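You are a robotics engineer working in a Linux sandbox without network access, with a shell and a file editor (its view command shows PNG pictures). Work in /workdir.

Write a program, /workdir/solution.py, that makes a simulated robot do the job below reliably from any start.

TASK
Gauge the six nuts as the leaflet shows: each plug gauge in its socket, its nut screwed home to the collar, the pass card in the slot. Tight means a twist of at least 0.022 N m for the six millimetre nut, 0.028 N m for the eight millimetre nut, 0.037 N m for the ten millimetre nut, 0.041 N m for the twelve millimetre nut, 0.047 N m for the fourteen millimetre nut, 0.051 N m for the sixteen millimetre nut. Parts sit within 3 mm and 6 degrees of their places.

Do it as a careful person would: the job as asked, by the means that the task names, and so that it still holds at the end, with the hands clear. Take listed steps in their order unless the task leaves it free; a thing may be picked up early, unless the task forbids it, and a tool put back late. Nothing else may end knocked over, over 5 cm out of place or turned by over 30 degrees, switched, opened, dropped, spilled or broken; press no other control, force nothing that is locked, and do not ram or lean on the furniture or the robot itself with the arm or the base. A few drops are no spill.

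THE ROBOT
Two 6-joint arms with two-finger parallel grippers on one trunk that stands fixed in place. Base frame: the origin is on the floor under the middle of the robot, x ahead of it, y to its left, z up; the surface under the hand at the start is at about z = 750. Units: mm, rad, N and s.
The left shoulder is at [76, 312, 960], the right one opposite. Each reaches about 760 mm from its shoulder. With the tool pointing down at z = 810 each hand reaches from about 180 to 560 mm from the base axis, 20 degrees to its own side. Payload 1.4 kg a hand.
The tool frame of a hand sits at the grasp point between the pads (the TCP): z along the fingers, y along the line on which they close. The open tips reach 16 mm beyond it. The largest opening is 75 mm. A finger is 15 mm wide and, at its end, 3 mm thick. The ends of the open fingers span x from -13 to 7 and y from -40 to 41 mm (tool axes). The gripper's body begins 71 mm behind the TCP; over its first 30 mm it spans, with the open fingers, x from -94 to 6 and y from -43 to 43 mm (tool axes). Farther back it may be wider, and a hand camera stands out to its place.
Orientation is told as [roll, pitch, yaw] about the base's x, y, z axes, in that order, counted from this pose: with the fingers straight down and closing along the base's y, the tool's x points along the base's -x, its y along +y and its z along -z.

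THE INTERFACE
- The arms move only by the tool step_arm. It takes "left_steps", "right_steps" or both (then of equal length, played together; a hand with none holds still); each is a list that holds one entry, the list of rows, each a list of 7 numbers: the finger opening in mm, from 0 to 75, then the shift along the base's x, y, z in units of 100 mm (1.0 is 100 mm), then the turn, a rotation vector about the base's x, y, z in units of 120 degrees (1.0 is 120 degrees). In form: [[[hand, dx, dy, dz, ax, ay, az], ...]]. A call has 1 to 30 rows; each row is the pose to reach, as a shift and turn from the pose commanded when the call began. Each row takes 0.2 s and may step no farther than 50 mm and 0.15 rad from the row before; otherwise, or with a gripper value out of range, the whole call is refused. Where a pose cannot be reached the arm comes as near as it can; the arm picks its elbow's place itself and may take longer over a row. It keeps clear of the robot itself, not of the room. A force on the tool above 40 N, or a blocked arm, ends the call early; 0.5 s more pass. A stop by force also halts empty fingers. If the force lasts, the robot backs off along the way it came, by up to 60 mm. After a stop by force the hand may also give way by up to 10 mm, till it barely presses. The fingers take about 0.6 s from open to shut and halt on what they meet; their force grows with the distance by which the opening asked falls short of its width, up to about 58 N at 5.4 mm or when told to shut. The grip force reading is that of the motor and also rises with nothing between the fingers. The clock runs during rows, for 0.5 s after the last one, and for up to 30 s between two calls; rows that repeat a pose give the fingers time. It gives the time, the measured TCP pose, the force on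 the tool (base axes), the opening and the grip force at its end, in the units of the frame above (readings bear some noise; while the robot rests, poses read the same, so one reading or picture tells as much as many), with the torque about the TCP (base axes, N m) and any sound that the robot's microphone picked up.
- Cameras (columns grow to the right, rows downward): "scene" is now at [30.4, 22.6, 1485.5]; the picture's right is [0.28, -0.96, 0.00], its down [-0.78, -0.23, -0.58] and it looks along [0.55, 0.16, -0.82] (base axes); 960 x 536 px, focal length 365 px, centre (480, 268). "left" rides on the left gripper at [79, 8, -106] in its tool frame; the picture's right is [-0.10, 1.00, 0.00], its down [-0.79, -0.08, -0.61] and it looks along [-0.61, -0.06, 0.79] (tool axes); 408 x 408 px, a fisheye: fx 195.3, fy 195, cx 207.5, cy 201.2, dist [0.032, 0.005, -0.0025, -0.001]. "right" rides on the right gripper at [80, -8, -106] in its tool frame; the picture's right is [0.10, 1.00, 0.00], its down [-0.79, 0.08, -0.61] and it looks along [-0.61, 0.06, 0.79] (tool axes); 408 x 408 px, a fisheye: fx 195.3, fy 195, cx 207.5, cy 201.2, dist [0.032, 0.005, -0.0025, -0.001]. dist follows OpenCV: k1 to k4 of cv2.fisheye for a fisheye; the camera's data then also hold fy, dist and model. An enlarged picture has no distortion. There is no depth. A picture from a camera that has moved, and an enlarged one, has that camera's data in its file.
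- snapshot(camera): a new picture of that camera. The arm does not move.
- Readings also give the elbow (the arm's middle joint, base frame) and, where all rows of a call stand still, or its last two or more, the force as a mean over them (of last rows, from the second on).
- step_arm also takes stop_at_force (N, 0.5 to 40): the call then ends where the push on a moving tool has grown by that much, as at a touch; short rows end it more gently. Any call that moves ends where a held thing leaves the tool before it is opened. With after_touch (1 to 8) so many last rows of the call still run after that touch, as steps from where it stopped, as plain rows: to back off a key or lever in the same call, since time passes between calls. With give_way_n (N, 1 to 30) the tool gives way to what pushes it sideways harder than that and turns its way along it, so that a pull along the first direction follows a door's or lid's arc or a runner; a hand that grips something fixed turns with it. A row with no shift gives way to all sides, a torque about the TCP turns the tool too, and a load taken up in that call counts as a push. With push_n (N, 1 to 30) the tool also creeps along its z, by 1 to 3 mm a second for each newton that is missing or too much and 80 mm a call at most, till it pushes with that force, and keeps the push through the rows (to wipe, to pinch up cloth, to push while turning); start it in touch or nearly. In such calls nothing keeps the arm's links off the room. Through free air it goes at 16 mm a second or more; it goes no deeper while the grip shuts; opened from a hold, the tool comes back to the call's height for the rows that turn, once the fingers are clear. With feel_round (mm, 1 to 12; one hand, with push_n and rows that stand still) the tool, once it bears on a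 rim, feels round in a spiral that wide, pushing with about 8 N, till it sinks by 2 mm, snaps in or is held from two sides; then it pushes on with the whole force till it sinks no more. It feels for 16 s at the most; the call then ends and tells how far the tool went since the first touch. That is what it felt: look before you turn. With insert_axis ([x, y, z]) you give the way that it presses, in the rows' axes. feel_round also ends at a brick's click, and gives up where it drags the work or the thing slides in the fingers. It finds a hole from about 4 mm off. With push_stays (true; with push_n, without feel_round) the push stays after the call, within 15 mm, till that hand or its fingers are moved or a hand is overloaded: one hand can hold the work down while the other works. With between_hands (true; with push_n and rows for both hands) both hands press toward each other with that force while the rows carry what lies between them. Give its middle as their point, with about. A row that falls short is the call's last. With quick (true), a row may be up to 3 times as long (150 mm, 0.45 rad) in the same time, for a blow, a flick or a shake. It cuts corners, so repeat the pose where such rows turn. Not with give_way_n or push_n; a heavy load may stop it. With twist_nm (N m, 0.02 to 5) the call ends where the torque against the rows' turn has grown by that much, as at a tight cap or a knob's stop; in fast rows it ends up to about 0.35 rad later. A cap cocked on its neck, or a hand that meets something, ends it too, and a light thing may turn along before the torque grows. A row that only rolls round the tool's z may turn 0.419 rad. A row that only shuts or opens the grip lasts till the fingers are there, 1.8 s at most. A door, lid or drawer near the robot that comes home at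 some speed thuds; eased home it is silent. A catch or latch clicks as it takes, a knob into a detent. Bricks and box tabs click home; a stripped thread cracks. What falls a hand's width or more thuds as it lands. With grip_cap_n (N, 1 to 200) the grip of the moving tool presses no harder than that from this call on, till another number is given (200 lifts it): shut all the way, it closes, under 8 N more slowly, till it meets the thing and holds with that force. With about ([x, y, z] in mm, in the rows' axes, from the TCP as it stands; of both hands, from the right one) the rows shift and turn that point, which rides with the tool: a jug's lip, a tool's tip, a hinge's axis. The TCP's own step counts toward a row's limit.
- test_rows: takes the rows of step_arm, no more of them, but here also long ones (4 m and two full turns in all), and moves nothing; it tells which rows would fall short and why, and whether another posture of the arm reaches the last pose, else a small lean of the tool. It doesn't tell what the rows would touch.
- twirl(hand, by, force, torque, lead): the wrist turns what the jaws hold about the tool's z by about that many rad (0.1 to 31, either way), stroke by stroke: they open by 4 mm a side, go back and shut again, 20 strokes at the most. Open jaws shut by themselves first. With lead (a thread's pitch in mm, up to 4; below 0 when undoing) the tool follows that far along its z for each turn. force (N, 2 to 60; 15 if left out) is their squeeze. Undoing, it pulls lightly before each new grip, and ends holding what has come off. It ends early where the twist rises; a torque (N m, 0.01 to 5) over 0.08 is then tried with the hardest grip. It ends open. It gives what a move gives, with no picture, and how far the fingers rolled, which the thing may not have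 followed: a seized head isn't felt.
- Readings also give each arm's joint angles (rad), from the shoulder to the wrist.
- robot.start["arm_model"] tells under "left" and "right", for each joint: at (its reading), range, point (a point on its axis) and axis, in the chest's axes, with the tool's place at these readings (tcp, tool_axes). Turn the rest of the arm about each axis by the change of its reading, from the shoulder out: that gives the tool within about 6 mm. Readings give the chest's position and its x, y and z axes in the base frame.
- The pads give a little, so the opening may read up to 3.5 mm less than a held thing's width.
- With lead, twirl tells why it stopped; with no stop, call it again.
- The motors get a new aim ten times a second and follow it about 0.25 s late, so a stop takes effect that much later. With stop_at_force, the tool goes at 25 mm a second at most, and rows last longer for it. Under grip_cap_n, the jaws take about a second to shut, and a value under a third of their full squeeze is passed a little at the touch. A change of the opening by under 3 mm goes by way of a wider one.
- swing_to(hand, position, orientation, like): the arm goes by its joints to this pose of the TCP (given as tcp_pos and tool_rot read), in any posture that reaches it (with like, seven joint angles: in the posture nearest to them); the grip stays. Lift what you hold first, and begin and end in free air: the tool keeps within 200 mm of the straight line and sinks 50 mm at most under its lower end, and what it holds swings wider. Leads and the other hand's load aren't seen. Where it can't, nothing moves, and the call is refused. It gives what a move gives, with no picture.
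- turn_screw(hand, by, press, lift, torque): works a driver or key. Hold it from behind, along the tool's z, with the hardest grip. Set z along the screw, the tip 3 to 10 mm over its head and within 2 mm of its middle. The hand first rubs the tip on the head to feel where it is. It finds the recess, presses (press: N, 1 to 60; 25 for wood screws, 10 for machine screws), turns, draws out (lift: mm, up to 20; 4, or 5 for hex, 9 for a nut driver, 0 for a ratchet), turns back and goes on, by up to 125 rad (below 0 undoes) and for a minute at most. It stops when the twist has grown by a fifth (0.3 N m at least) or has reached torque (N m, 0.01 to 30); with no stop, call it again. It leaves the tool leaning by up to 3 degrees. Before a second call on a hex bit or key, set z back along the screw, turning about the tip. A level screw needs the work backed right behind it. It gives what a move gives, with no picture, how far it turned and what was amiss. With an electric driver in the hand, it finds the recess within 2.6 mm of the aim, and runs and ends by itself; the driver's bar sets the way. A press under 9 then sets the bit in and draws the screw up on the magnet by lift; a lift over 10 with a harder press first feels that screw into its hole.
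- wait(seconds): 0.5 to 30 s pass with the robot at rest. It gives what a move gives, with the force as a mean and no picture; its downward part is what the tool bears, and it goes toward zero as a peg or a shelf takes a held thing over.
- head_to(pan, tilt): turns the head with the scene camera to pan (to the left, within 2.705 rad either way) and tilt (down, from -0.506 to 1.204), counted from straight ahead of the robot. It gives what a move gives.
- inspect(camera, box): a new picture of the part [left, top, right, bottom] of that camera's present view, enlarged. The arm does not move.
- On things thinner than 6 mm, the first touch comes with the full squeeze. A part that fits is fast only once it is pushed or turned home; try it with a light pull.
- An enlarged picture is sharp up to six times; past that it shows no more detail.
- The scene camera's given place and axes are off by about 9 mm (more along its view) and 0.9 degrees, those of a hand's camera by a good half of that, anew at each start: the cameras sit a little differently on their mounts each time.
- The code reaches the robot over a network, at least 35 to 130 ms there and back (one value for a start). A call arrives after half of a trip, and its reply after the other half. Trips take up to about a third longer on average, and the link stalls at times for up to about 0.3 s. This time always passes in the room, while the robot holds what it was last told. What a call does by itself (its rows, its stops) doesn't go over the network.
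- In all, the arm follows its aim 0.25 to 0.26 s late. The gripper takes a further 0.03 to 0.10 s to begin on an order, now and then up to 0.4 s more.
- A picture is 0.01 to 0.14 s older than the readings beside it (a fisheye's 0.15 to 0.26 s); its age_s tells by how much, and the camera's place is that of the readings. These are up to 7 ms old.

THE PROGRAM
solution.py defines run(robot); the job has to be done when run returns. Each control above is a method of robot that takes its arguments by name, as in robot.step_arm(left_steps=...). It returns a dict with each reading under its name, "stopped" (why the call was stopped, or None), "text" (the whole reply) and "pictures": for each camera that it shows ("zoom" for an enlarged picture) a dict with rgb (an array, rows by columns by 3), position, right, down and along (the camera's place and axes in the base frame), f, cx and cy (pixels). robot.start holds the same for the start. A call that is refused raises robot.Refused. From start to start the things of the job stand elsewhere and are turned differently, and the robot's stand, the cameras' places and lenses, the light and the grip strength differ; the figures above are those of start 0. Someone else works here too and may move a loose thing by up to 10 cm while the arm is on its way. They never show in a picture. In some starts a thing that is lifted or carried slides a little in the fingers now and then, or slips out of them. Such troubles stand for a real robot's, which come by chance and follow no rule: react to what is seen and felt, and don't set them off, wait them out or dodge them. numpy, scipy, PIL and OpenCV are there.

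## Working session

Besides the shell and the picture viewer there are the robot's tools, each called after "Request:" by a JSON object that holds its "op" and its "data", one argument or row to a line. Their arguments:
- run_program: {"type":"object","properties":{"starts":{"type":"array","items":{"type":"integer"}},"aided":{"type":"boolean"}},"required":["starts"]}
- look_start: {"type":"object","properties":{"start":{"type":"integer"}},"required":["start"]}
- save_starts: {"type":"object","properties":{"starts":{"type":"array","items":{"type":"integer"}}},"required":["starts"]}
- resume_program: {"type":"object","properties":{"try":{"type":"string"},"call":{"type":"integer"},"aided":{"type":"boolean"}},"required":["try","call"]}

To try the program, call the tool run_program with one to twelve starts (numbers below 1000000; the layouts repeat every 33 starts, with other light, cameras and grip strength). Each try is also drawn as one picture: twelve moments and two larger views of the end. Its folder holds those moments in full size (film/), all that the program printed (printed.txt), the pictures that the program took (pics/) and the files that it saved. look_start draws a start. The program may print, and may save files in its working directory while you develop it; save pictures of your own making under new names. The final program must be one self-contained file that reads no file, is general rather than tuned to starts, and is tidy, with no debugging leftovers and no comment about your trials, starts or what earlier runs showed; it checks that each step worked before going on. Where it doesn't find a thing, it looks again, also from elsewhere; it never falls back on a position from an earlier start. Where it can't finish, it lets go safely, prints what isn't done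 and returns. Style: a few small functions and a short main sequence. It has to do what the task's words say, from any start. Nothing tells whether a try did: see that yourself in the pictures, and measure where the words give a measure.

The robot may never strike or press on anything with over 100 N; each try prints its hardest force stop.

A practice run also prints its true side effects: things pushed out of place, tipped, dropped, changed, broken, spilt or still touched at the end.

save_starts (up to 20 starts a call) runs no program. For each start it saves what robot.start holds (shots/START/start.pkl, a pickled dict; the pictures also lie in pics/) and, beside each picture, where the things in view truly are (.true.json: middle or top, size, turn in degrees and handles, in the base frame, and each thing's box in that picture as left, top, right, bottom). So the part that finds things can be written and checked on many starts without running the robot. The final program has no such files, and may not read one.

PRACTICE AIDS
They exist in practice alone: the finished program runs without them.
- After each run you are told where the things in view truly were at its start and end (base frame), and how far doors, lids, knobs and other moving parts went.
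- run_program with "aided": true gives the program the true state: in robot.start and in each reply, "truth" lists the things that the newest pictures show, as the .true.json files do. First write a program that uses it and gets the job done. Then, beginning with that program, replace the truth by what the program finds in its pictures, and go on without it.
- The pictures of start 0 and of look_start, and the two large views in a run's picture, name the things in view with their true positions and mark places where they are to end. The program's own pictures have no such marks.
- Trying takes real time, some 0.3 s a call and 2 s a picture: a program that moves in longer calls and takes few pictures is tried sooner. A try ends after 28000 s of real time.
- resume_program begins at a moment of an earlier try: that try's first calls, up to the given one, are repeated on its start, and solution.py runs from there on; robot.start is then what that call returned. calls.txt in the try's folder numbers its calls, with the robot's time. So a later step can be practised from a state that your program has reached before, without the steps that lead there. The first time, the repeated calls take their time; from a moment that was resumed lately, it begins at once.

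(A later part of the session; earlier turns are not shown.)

```bash
cd /workdir/dev; cat > util.py <<'EOF'
import json, cv2, numpy as np
np.set_printoptions(precision=2, suppress=True, linewidth=200)
def load(path):
    path=path.replace('.png','')
    c=json.load(open(path+'.json'))
    for k in ('position','right','down','along'): c[k]=np.array(c[k],float)
    c['rgb']=cv2.imread(path+'.png')[...,::-1].copy()
    return c
def ray(c,uv):
    uv=np.atleast_2d(np.array(uv,float))
    return ((uv[:,:1]-c['cx'])/c['f'])*c['right']+((uv[:,1:]-c['cy'])/c['f'])*c['down']+c['along']
def onz(c,uv,z):
    d=ray(c,uv); return c['position']+d*((z-c['position'][2])/d[:,2:3])
def proj(c,P):
    d=np.atleast_2d(P)-c['position']; z=d@c['along']
    return np.stack([c['cx']+c['f']*(d@c['right'])/z, c['cy']+c['f']*(d@c['down'])/z],1)
EOF
python3 -c "
from util import *
import pickle
c=load('../runs/001_start0/pics/007_zoom')
print(onz(c,[(131,385),(768,540)],750))
for z in (775,780,785):
  P=onz(c,[(223,51),(811,187),(774,502),(132,340),(284,124),(432,159),(582,195),(246,258),(399,296),(555,335),(716,299)],z)
  print(z,P[:,:2].ravel())
c=load('../runs/001_start0/pics/006_zoom')
print(onz(c,[(353,75),(566,65),(590,459),(341,474)],776))
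print(onz(c,[(393,48),(511,48),(514,139),(518,242),(390,243),(392,142)],835))
# M14 label by eye in the 12 starts
px={0:(533,289),1:(372,262),2:(384,250),3:(488,251),4:(432,308),5:(482,240),6:(454,311),7:(494,241),8:(485,241),9:(479,260),10:(477,242),11:(504,255)}
for i,p in px.items():
    s=pickle.load(open(f'../shots/{i}/start.pkl','rb'))
    P=onz(s['pictures']['scene'],p,780)[0]
    print(i,P, np.hypot(P[0]-60,P[1]-300), np.hypot(P[0]-60,P[1]+300))
"
```

```text
[[ 405.88  116.99  750.  ]
 [ 410.64 -108.9   750.  ]]
775 [ 540.51  119.11  542.03 -102.88  412.05 -104.71  410.21  118.27  514.35   88.82  514.67   32.71  514.76  -23.02  453.94   88.16  454.16   32.26  454.28  -23.5   484.88  -75.75]
780 [ 536.92  118.44  538.43 -102.    409.37 -103.82  407.54  117.59  510.94   88.36  511.26   32.63  511.35  -22.7   450.95   87.7   451.18   32.19  451.29  -23.18  481.68  -75.06]
785 [ 533.33  117.76  534.83 -101.12  406.68 -102.92  404.86  116.92  507.54   87.89  507.85   32.56  507.94  -22.37  447.97   87.24  448.19   32.12  448.31  -22.86  478.48  -74.37]
[[491.41 303.26 776.  ]
 [528.89 199.44 776.  ]
 [323.18 123.19 776.  ]
 [285.04 226.95 776.  ]]
[[473.55 267.47 835.  ]
 [489.64 213.13 835.  ]
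 [439.95 194.93 835.  ]
 [388.07 175.65 835.  ]
 [371.46 229.91 835.  ]
 [422.36 248.42 835.  ]]
0 [486.56  32.1  780.  ] 503.7124179136753 540.6013997077042
1 [ 465.27 -114.02  780.  ] 579.3588305562365 445.91244186044844
2 [510.52 -64.54 780.  ] 579.5342314076646 508.3398677213046
3 [448.73 -97.32 780.  ] 555.8594093662059 438.39598505371674
4 [467.89 -66.7  780.  ] 548.4867690191396 469.8973404108536
5 [546.63 -20.18 780.  ] 582.5176070713434 561.3469008884338
6 [ 524.52 -121.4   780.  ] 627.1810911254054 497.66829925491356
7 [522.93 -15.13 780.  ] 560.007323166503 543.5537889803752
8 [541.17 -58.11 780.  ] 599.8066468749989 538.5513600772132
9 [548.75  19.45 780.  ] 563.5417854038336 583.886916229977
10 [ 561.74 -115.67  780.  ] 651.561727049912 534.5308904162537
11 [485.24 -60.76 780.  ] 557.6492476536602 487.9150916712504
```

```bash
cd /workdir/dev; cat > arm0.py <<'EOF'
import numpy as np, pickle, time
from scipy.spatial.transform import Rotation as Ro
np.set_printoptions(precision=2, suppress=True, linewidth=200)
DOWN = np.diag([-1., 1, -1])
def rot(v): return Ro.from_rotvec(v).as_matrix()
def rotvec(R): return Ro.from_matrix(R).as_rotvec()
def Rz(a): return rot([0,0,a])
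def Ry(a): return rot([0,a,0])
def Rx(a): return rot([a,0,0])
def attitude(heading, tilt): return Rz(heading) @ Ry(-tilt) @ DOWN
SIDE={'left':1,'right':-1}
# own joint convention: yaw, shoulder, elbow, pitch, wrist yaw, roll
LO=np.array([-2.5,-1.536,0.035,-1.536,-1.536,-2.059]); HI=np.array([2.5,2.059,3.054,1.536,1.536,2.059])
def ik(hand,p,R):
    W=p+R@[-44,0,-166.3]-[60,300*SIDE[hand],960]
    yaw=np.arctan2(W[1],W[0])
    pitch,wy,roll=Ro.from_matrix(Rz(-yaw)@R@DOWN).as_euler('YXZ')
    r=np.hypot(W[0],W[1])-20+74*np.sin(pitch); z=W[2]+74*np.cos(pitch)
    d=np.hypot(r,z); a,b=264.,252.24
    if d>a+b: return None
    sh=np.pi/2-np.arctan2(z,r)-np.arccos((a*a+d*d-b*b)/(2*a*d))
    el=np.pi-np.arccos((a*a+b*b-d*d)/(2*a*b))+np.arctan2(60,245)
    return np.array([yaw,sh,el,pitch+np.pi-sh-el,wy,roll])
def fk(hand,q):
    yaw,sh,el,wp,wy,roll=q
    R=Rz(yaw); p=np.array([60,300*SIDE[hand],960.])+R@[20,0,0]
    R=R@Ry(sh); p=p+R@[0,0,264]
    R=R@Ry(el-np.pi/2); p=p+R@[245,0,60]
    R=R@Ry(wp-np.pi/2); p=p+R@[0,0,-74]
    R=R@Rx(wy)@Rz(roll)@DOWN
    return p+R@[44,0,166.3],R
def joints(r,hand):
    q=np.array(r[hand+'_joint angles']); s=SIDE[hand]
    return np.array([-s*q[0],q[1],q[3],q[4],s*(q[5]-np.pi/2),s*q[6]])
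def pose(r,h):
    return np.array(r[h+'_tcp_pos']), Ro.from_euler('xyz', r[h+'_tool_rot']).as_matrix() @ DOWN
class Log:
    def __init__(s,robot): s.robot=robot; s.log=[('start',{},robot.start)]; s.last=robot.start; s.start=robot.start; s.Refused=robot.Refused
    def __getattr__(s,n):
        def f(**k):
            r=getattr(s.robot,n)(**k); s.log.append((n,k,r))
            if 't' in r: s.last=r
            return r
        return f
    def save(s): pickle.dump(s.log,open('log.pkl','wb'))
def rows_to(p0,R0,path,gap):
    return [[gap,*((p-p0)/100),*(rotvec(R@R0.T)/np.radians(120))] for p,R in path]
def goto(rb,h,p,R,gap,joint=False,hold=1,step=30,**k):
    p0,R0=pose(rb.last,h); p=np.array(p,float)
    w=rotvec(R@R0.T)
    n=int(max(1,np.ceil(np.linalg.norm(p-p0)/step),np.ceil(np.linalg.norm(w)/.12)))
    path=[(p0+(p-p0)*t,rot(w*t)@R0) for t in np.arange(1,n+1)/n]
    path+=[path[-1]]*hold
    while path:
        seg,path=path[:30],path[30:]
        r=rb.step_arm(**{h+'_steps':[rows_to(p0,R0,seg,gap)]},**k)
        p0,R0=seg[-1]
        if r['stopped'] or 'out of reach' in r['text']: print('   !!',r['stopped'],[l for l in r['text'].split('\n') if 'reach' in l])
    return r
def err(rb,h,p,R):
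    p0,R0=pose(rb.last,h); return p0-p, np.degrees(rotvec(R0@R.T))
def box_of(cam,P,half):
    d=np.array(P)-cam['position']; v=np.array([d@cam['right'],d@cam['down'],d@cam['along']])
    if cam.get('model')=='fisheye':
        th=np.arctan2(np.hypot(v[0],v[1]),v[2]); u=v[:2]/np.hypot(v[0],v[1])*th*(1+.032*th**2)*cam['f']
    else: u=v[:2]/v[2]*cam['f']
    u=u+[cam['cx'],cam['cy']]
    H,W=cam['rgb'].shape[:2]
    return [float(max(0,u[0]-half*W/H)),float(max(0,u[1]-half)),float(min(W,u[0]+half*W/H)),float(min(H,u[1]+half))]
if __name__=='__main__':
    for i in (0,1):
        s=pickle.load(open(f'../shots/{i}/start.pkl','rb'))
        for h in SIDE:
            q=joints(s,h); p,R=fk(h,q); print(p-pose(s,h)[0],rotvec(R@pose(s,h)[1].T)*57, ik(h,p,R)-q)
    for th in (0,15,25,30,35,40,45,50):
        out=[]
        for z in (770,810,850,880,920):
            row=[]
            for dh in (0,30,60):
                ok=[r for r in range(200,760,2) if (q:=ik('left',np.array([60+r,300,z]),attitude(np.radians(dh),np.radians(th)))) is not None and (q>LO+.03).all() and (q<HI-.03).all() and q[2]>0.24+.3]
                row.append(max(ok) if ok else 0)
            out.append(row)
        print(th,out)
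EOF
python3 arm0.py
```

```text
[-0.07  0.42  0.22] [0.03 0.02 0.06] [ 0. -0.  0. -0.  0.  0.]
[-0.44 -0.17  0.17] [ 0.01  0.01 -0.06] [ 0. -0.  0. -0.  0. -0.]
[-0.24  0.34 -0.21] [ 0.01 -0.05  0.  ] [-0. -0.  0. -0.  0.  0.]
[ 0.06 -0.08 -0.47] [0.05 0.1  0.  ] [-0. -0.  0.  0.  0.  0.]
0 [[482, 488, 504], [478, 482, 498], [468, 474, 490], [460, 466, 480], [436, 442, 456]]
15 [[546, 544, 536], [540, 538, 530], [532, 528, 522], [522, 520, 512], [506, 504, 496]]
25 [[590, 580, 556], [584, 576, 552], [576, 566, 542], [566, 558, 534], [552, 542, 518]]
30 [[610, 598, 566], [606, 594, 562], [598, 586, 552], [588, 578, 544], [574, 562, 528]]
35 [[630, 616, 576], [626, 612, 570], [618, 604, 562], [612, 596, 554], [598, 582, 540]]
40 [[650, 634, 584], [646, 630, 580], [640, 622, 572], [632, 616, 564], [620, 602, 550]]
45 [[668, 650, 594], [666, 646, 590], [660, 640, 582], [654, 634, 574], [642, 622, 560]]
50 [[686, 664, 602], [684, 664, 598], [680, 658, 592], [674, 652, 584], [664, 642, 572]]
```

```bash
cd /workdir; cat > solution.py <<'EOF'
import sys; sys.path.insert(0,'/workdir/dev')
from arm0 import *
d=np.radians
def run(robot):
    rb=Log(robot)
    try: main(rb)
    finally: rb.save()
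def go(rb,h,p,R,gap,n=1):
    for i in range(n):
        r=goto(rb,h,p,R,gap,hold=2)
        print(h,np.array(p),*err(rb,h,np.array(p),R),r[h+'_wrist_force'],r[h+'_torque'])
def main(rb):
    rb.head_to(pan=0.0,tilt=1.0)
    sc=rb.snapshot(camera='scene')['pictures']['scene']
    for P,half in (([495,10,780],40),([425,215,790],55),([485,-269,770],55),([700,47,880],100)):
        rb.inspect(camera='scene',box=box_of(sc,P,half))
    # gripper shape
    for p,R,gap in (([380,120,980],attitude(d(0),d(0)),0),([380,120,980],attitude(d(60),d(0)),40),([400,100,1000],attitude(d(-90),d(0)),40),([450,100,1000],attitude(d(-60),d(45)),40)):
        go(rb,'left',p,R,gap)
        rb.inspect(camera='scene',box=box_of(sc,np.array(p)+R@[0,0,-70],100))
    for p,hd,th,gap in (([500,50,920],-30,30,40),([500,50,880],-30,30,20),([500,50,850],-30,30,10),([500,50,850],-60,30,30),([500,50,850],0,30,60),([500,50,850],-30,30,75),([500,50,850],-30,45,40),([470,50,850],-30,15,40),([430,70,850],-30,0,40),([500,50,900],-30,30,40),
                    ([450,215,900],-10,30,40),([450,215,870],-10,30,40),([450,215,870],20,30,40),([420,215,870],20,10,40),([520,230,870],-10,40,40)):
        go(rb,'left',p,attitude(d(hd),d(th)),gap,2)
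        rb.snapshot(camera='left')
        rb.inspect(camera='left',box=[105,70,305,270])
        rb.inspect(camera='left',box=[150,120,260,230])
    go(rb,'left',[350,400,950],attitude(0,0),40)
    go(rb,'right',[300,-300,980],attitude(0,0),40)
    for p,hd,th,gap in (([480,-270,900],0,30,40),([480,-270,850],0,30,40),([480,-270,830],30,30,40),([480,-270,830],0,15,40),([480,-150,900],20,30,40),([500,20,900],35,35,40),([500,20,850],35,35,20),([500,20,850],5,35,10),([500,20,850],65,35,30),([500,20,850],35,35,60)):
        go(rb,'right',p,attitude(d(hd),d(th)),gap,2)
        rb.snapshot(camera='right')
        rb.inspect(camera='right',box=[105,70,305,270])
        rb.inspect(camera='right',box=[150,120,260,230])
EOF
```

```text
(no output)
```

Request:
{"op": "run_program", "data": {
  "starts": [0],
  "aided": true
}}

```text
start 0: the program ran to its end; ended at 107 s after 141 calls; force stops 0; side effects: none; picture: runs/004_start0/film.png
truly, at the start (base frame, mm): white plug gauge middle [509.0, 216.0, 793.0], turned -70.0 degrees; yellow plug gauge middle [406.0, 179.0, 794.0], turned -70.0 degrees; red plug gauge middle [458.0, 198.0, 795.0], turned -70.0 degrees; green plug gauge middle [490.0, 269.0, 795.0], turned -70.0 degrees; blue plug gauge middle [387.0, 232.0, 796.0], turned -70.0 degrees; purple plug gauge middle [438.0, 250.0, 796.0], turned -70.0 degrees; green pass card middle [347.0, 188.0, 787.0], turned -70.0 degrees; six millimetre nut middle [450.0, -294.0, 762.0], turned 41.0 degrees; eight millimetre nut middle [506.0, -230.0, 765.0], turned -105.0 degrees; ten millimetre nut middle [539.0, -240.0, 768.0], turned -87.0 degrees; twelve millimetre nut middle [429.0, -245.0, 771.0], turned -87.0 degrees; fourteen millimetre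 nut middle [494.0, -279.0, 774.0], turned -77.0 degrees; sixteen millimetre nut middle [541.0, -292.0, 777.0], turned -87.0 degrees; small open cardboard box middle [503.0, -543.0, 867.0], turned 90.0 degrees; first off tray middle [485.0, -269.0, 758.0], turned -87.0 degrees; wooden gauge holder middle [425.0, 215.0, 763.0], turned -70.0 degrees
truly, at the end (base frame, mm): white plug gauge middle [509.0, 216.0, 793.0], turned -70.0 degrees; yellow plug gauge middle [406.0, 179.0, 794.0], turned -70.0 degrees; red plug gauge middle [458.0, 198.0, 795.0], turned -70.0 degrees; green plug gauge middle [490.0, 269.0, 795.0], turned -70.0 degrees; blue plug gauge middle [387.0, 232.0, 796.0], turned -70.0 degrees; purple plug gauge middle [438.0, 250.0, 796.0], turned -70.0 degrees; green pass card middle [347.0, 188.0, 787.0], turned -70.0 degrees; eight millimetre nut middle [506.0, -230.0, 765.0], turned -105.0 degrees; ten millimetre nut middle [539.0, -240.0, 768.0], turned -87.0 degrees; twelve millimetre nut middle [429.0, -245.0, 771.0], turned -87.0 degrees; fourteen millimetre nut middle [494.0, -279.0, 774.0], turned -77.0 degrees; sixteen millimetre nut middle [541.0, -292.0, 777.0], turned -87.0 degrees; leaflet middle [718.0, 47.0, 883.0], turned -94.0 degrees; wooden gauge holder middle [425.0, 215.0, 763.0], turned -70.0 degrees; first off tray middle [485.0, -269.0, 758.0], turned -87.0 degrees
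-0.06 -0.06] [-1.3, 0.7, 0.3] [0.0, 0.0, -0.04]
left [420 215 870] [-0.4  0.   0.7] [0.27 0.07 0.16] [-1.5, 0.2, -0.4] [0.03, -0.05, 0.03]
left [420 215 870] [ 0.7 -0.5  0.3] [0.27 0.07 0.05] [-0.7, 0.5, 0.1] [0.02, -0.02, 0.02]
left [520 230 870] [-0.3 -0.9 -1.3] [-0.15  0.44  0.13] [0.6, -0.1, -0.3] [0.04, -0.02, 0.04]
left [520 230 870] [ 0.5  0.7 -1.1] [-0.07  0.14 -0.27] [1.0, -0.7, 0.7] [0.01, 0.03, 0.0]
left [350 400 950] [-1.   0.9  2.1] [-0.11 -0.29  0.11] [-1.2, -1.4, -0.5] [0.02, 0.0, 0.01]
right [ 300 -300  980] [-1.   0.7 -1.8] [ 0.11 -0.11  0.11] [-2.2, -0.2, -1.6] [-0.04, -0.02, 0.0]
right [ 480 -270  900] [-1.8 -0.3  3.7] [-0.1   0.21  0.11] [-1.2, -0.3, 0.0] [0.0, 0.01, 0.05]
right [ 480 -270  900] [ 0.9 -0.2 -1. ] [ 0.15 -0.37 -0.2 ] [0.9, 1.1, 0.4] [0.04, 0.0, -0.01]
right [ 480 -270  850] [1.  0.1 2.3] [ 0.2  -0.08 -0.17] [-1.0, -0.3, -0.1] [-0.02, 0.03, -0.03]
right [ 480 -270  850] [ 0.4 -0.1 -0.9] [-0.2   0.32  0.17] [-2.1, -0.3, 0.6] [0.06, 0.0, -0.05]
right [ 480 -270  830] [-0.8  0.  -1.6] [-0.29 -0.39 -0.46] [-1.8, 0.2, -0.1] [-0.02, -0.04, -0.04]
right [ 480 -270  830] [0.6 0.5 0.9] [0.23 0.1  0.17] [-0.3, 0.9, 0.1] [0.0, -0.03, -0.06]
right [ 480 -270  830] [ 0.9 -1.3 -0.4] [ 0.28 -0.01  0.59] [-1.7, -0.6, -0.7] [0.01, -0.03, 0.01]
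right [ 480 -270  830] [-0.7  0.1 -1. ] [ 0.    0.33 -0.29] [-2.3, -1.1, -0.6] [0.01, -0.01, 0.04]
right [ 480 -150  900] [-1.  -0.1 -2.8] [-0.26  0.43 -0.23] [1.5, -0.2, 0.2] [0.01, 0.0, -0.02]
right [ 480 -150  900] [ 0.1  0.2 -0.3] [ 0.16 -0.15  0.05] [0.7, 0.8, 0.0] [-0.02, 0.0, -0.01]
right [500  20 900] [0.4 0.4 4.3] [ 0.27 -0.38 -0.11] [1.0, 1.6, 0.7] [0.0, -0.01, 0.0]
right [500  20 900] [ 0.  -0.2  0.9] [ 0.07 -0.1   0.01] [-0.8, -0.6, 0.4] [0.01, 0.0, -0.03]
right [500  20 850] [ 0.5 -0.7 -0.2] [-0.06  0.09 -0.11] [-1.1, 0.3, 0.9] [0.05, -0.03, 0.0]
right [500  20 850] [ 0.7 -0.5 -0.2] [-0.11 -0.01  0.23] [0.3, -0.6, 0.5] [-0.02, 0.02, -0.04]
right [500  20 850] [0.5 0.4 0.9] [ 0.16 -0.17  0.08] [-4.0, -4.5, 0.4] [0.04, 0.03, 0.05]
right [500  20 850] [-0.4  0.1 -0.9] [ 0.1  -0.11  0.05] [0.8, 0.7, 0.9] [0.0, 0.01, 0.02]
right [500  20 850] [-0.1  1.2  0.6] [-0.23 -0.51 -0.13] [-6.2, -3.7, -0.7] [-0.04, -0.07, -0.02]
right [500  20 850] [0.1 0.1 0.6] [-0.16  0.18 -0.13] [-1.8, -1.1, 0.8] [0.0, -0.04, 0.05]
right [500  20 850] [-0.6 -1.3 -7. ] [-0.21  0.47  0.19] [1.6, 0.6, -0.4] [0.02, 0.03, 0.04]
right [500  20 850] [-0.4 -0.2 -2. ] [ 0.07  0.32 -0.17] [0.8, -0.1, -1.6] [0.0, -0.02, 0.03]
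```

```bash
cd /workdir; head -40 runs/004_start0/printed.txt; ls runs/004_start0/pics | grep png | tr '\n' ' '; python3 -c "
import cv2, numpy as np,glob
d=sorted(glob.glob('runs/004_start0/pics/*zoom.png'))
a=[cv2.imread(n) for n in d[4:8]]
cv2.imwrite('pics/a.png', np.vstack([np.hstack(a[:2]),np.hstack(a[2:])]))
"
```

```text
left [380 120 980] [-0.6 -0.3  0.4] [-0.29 -0.11 -0.11] [-4.1, 2.6, -2.2] [-0.01, 0.01, 0.01]
left [380 120 980] [ 0.5 -0.7 -1.6] [0.11 0.53 0.1 ] [1.2, 0.3, 0.4] [-0.03, -0.01, 0.0]
   !! None ['left hand out of reach, approached as far as the arm can: row 10 (row 10: joint 4 at its end (1 is at the shoulder); short by 3.0 mm and 0.052 rad)']
left [ 400  100 1000] [-12.1  13.9 -12.2] [-0.18  0.01 85.59] [-8.5, 3.7, -3.8] [-0.01, -0.03, 0.02]
left [ 450  100 1000] [ 1.  -1.9 -1.6] [ 0.37  0.21 -0.22] [2.7, -2.2, -0.1] [0.0, 0.02, 0.06]
left [500  50 920] [-1.6 -0.4  3.1] [-0.17 -0.59 -0.22] [-2.4, 0.7, -0.6] [-0.03, 0.03, 0.0]
left [500  50 920] [-0.5  0.3 -0.5] [ 0.3   0.13 -0.08] [-0.5, -0.1, -0.5] [-0.03, -0.01, -0.01]
left [500  50 880] [ 1.  -0.6  1.4] [-0.18 -0.12  0.32] [1.1, -0.2, 1.2] [0.05, 0.0, 0.04]
left [500  50 880] [ 0.6  0.8 -0.8] [-0.17  0.2  -0.17] [-0.4, -0.9, 0.3] [0.0, -0.02, 0.02]
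left [500  50 850] [-1.   0.5 -0.4] [0.23 0.1  0.12] [0.3, 0.4, -0.1] [0.04, 0.05, -0.01]
left [500  50 850] [ 0.1 -0.1 -0.2] [-0.13 -0.02  0.03] [0.5, -0.2, -0.7] [-0.01, 0.0, -0.03]
left [500  50 850] [ 0.  -0.3  0.4] [-0.22 -0.24 -0.05] [-1.5, 0.3, -0.6] [-0.06, -0.04, 0.04]
left [500  50 850] [0.1 0.  0.4] [0.08 0.05 0.01] [-2.4, 1.3, 0.3] [-0.04, -0.05, -0.01]
left [500  50 850] [ 0.4  0.5 -0.9] [-0.35 -0.08 -0.09] [-1.1, 1.2, -0.5] [-0.03, -0.04, 0.01]
left [500  50 850] [ 0.7 -0.5 -0.2] [-0.1   0.21 -0.17] [0.0, 0.7, -0.7] [0.0, -0.01, -0.02]
left [500  50 850] [-1.2 -0.3 -4.5] [0.76 0.13 0.32] [0.9, -1.1, -0.1] [0.01, 0.01, -0.03]
left [500  50 850] [-1.   0.2 -0.5] [-0.15 -0.07 -0.08] [-0.3, 0.2, -1.1] [0.01, -0.03, 0.0]
left [500  50 850] [1.2 0.1 1. ] [ 0.05 -0.07  0.  ] [1.6, -0.6, -0.6] [-0.01, 0.0, -0.02]
left [500  50 850] [0.  0.1 0.4] [0.14 0.08 0.  ] [0.6, -0.1, -0.6] [-0.02, 0.02, 0.0]
left [470  50 850] [-0.8  1.3  3.3] [-0.29 -0.51  0.03] [-2.1, 1.9, -0.5] [0.04, 0.01, 0.0]
left [470  50 850] [ 2.1 -0.9  0.8] [-0.24 -0.08  0.05] [-1.7, 1.3, -0.7] [0.0, 0.0, 0.01]
left [430  70 850] [ 0.   0.7 -0.7] [0.06 0.1  0.09] [4.4, -0.9, 0.4] [0.0, 0.01, -0.05]
left [430  70 850] [-0.3 -0.3 -0.4] [ 0.06  0.1  -0.02] [-1.8, 1.0, -0.5] [-0.05, -0.01, -0.01]
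left [500  50 900] [-1.7 -0.7 -1.4] [0.19 0.33 0.09] [0.8, -1.3, -0.2] [0.02, 0.02, 0.05]
left [500  50 900] [ 0.1 -0.1 -0.1] [0.19 0.13 0.15] [-1.8, 0.9, -0.4] [0.03, -0.01, 0.01]
left [450 215 900] [ 1.   1.3 -1.7] [-0.12 -0.41 -0.23] [1.4, -1.1, 0.5] [-0.01, -0.01, 0.01]
left [450 215 900] [-0.8  0.2 -0.2] [-0.06  0.22 -0.37] [-0.6, 0.5, -1.7] [0.02, 0.0, -0.01]
left [450 215 870] [ 1.6 -1.8  3.5] [-0.17 -0.4   0.03] [1.3, 0.8, 0.7] [-0.02, 0.04, -0.02]
left [450 215 870] [ 0.4 -0.5  1.3] [ 0.03 -0.09  0.12] [0.0, -0.4, 0.0] [-0.01, -0.01, 0.01]
left [450 215 870] [-1.4  0.6 -1.7] [-0.01  0.03 -0.12] [-1.4, -0.4, 0.0] [0.0, -0.03, 0.04]
left [450 215 870] [-0.4  0.3  0.1] [-0.09 -0.06 -0.06] [-1.3, 0.7, 0.3] [0.0, 0.0, -0.04]
left [420 215 870] [-0.4  0.   0.7] [0.27 0.07 0.16] [-1.5, 0.2, -0.4] [0.03, -0.05, 0.03]
left [420 215 870] [ 0.7 -0.5  0.3] [0.27 0.07 0.05] [-0.7, 0.5, 0.1] [0.02, -0.02, 0.02]
left [520 230 870] [-0.3 -0.9 -1.3] [-0.15  0.44  0.13] [0.6, -0.1, -0.3] [0.04, -0.02, 0.04]
left [520 230 870] [ 0.5  0.7 -1.1] [-0.07  0.14 -0.27] [1.0, -0.7, 0.7] [0.01, 0.03, 0.0]
left [350 400 950] [-1.   0.9  2.1] [-0.11 -0.29  0.11] [-1.2, -1.4, -0.5] [0.02, 0.0, 0.01]
right [ 300 -300  980] [-1.   0.7 -1.8] [ 0.11 -0.11  0.11] [-2.2, -0.2, -1.6] [-0.04, -0.02, 0.0]
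right [ 480 -270  900] [-1.8 -0.3  3.7] [-0.1   0.21  0.11] [-1.2, -0.3, 0.0] [0.0, 0.01, 0.05]
right [ 480 -270  900] [ 0.9 -0.2 -1. ] [ 0.15 -0.37 -0.2 ] [0.9, 1.1, 0.4] [0.04, 0.0, -0.01]
right [ 480 -270  850] [1.  0.1 2.3] [ 0.2  -0.08 -0.17] [-1.0, -0.3, -0.1] [-0.02, 0.03, -0.03]
000_left.png 000_right.png 000_scene.png 002_scene.png 003_zoom.png 004_zoom.png 005_zoom.png 006_zoom.png 008_zoom.png 011_zoom.png 013_zoom.png 016_zoom.png 019_left.png 020_zoom.png 021_zoom.png 025_left.png 026_zoom.png 027_zoom.png 030_left.png 031_zoom.png 032_zoom.png 036_left.png 037_zoom.png 038_zoom.png 042_left.png 043_zoom.png 044_zoom.png 047_left.png 048_zoom.png 049_zoom.png 053_left.png 054_zoom.png 055_zoom.png 058_left.png 059_zoom.png 060_zoom.png 064_left.png 065_zoom.png 066_zoom.png 070_left.png 071_zoom.png 072_zoom.png 075_left.png 077_zoom.png 078_zoom.png 081_left.png 082_zoom.png 083_zoom.png 087_left.png 088_zoom.png 089_zoom.png 092_left.png 093_zoom.png 094_zoom.png 098_left.png 099_zoom.png 100_zoom.png 106_right.png 107_zoom.png 108_zoom.png 112_right.png 113_zoom.png 114_zoom.png 117_right.png 118_zoom.png 119_zoom.png 123_right.png 124_zoom.png 125_zoom.png 129_right.png 130_zoom.png 131_zoom.png 134_right.png 136_zoom.png 137_zoom.png 140_right.png 141_zoom.png 142_zoom.png 146_right.png 147_zoom.png 148_zoom.png 152_right.png 153_zoom.png 154_zoom.png 157_right.png 158_zoom.png 159_zoom.png 
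```

View /workdir/pics/a.png

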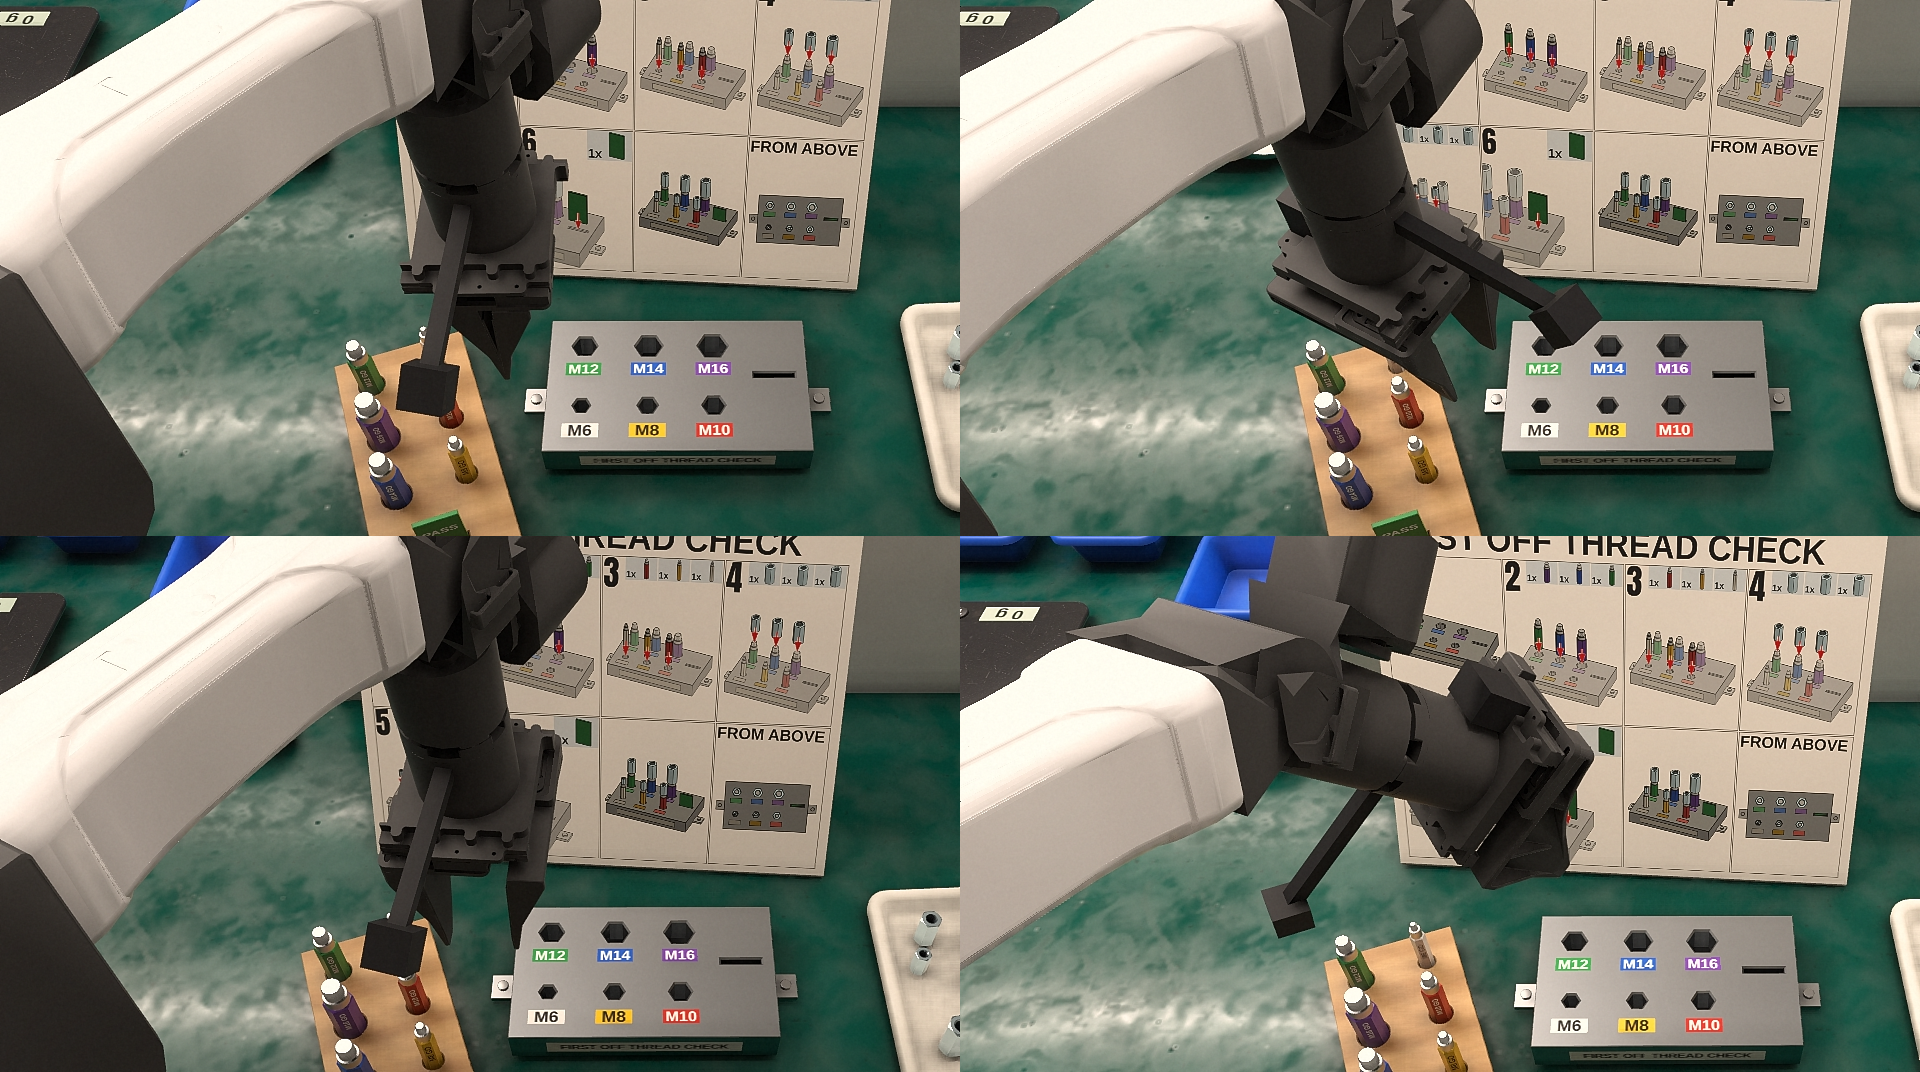

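```bash
cd /workdir; cat > dev/mont.py <<'EOF'
import sys,cv2,numpy as np,glob,os
def mont(ims,out,cols=4,scale=1):
    h=max(i.shape[0] for i in ims); w=max(i.shape[1] for i in ims)
    ims=[cv2.copyMakeBorder(i,0,h-i.shape[0],0,w-i.shape[1],cv2.BORDER_CONSTANT) for i in ims]
    while len(ims)%cols: ims.append(np.zeros_like(ims[0]))
    m=np.vstack([np.hstack(ims[i:i+cols]) for i in range(0,len(ims),cols)])
    if scale!=1: m=cv2.resize(m,None,fx=scale,fy=scale,interpolation=cv2.INTER_CUBIC if scale>1 else cv2.INTER_AREA)
    cv2.imwrite(out,m)
if __name__=='__main__':
    run=sys.argv[1]; cols=int(sys.argv[2]); scale=float(sys.argv[3])
    d=glob.glob(f'/workdir/runs/{int(run):03d}_*')[0]
    ims=[]
    for n in sys.argv[4:]:
        f=glob.glob(f'{d}/pics/{int(n):03d}_*.png')[0]
        im=cv2.imread(f); cv2.putText(im,n,(2,12),0,.45,(0,255,255),1); ims.append(im)
    mont(ims,'/workdir/pics/a.png',cols,scale)
EOF
python3 dev/mont.py 4 4 1 20 26 31 32 37 43 54 55 77 82 83 88 89 94 100 99; cp pics/a.png pics/b.png; python3 dev/mont.py 4 4 1 107 108 113 114 118 119 124 125 130 136 141 142
```

```text
(no output)
```

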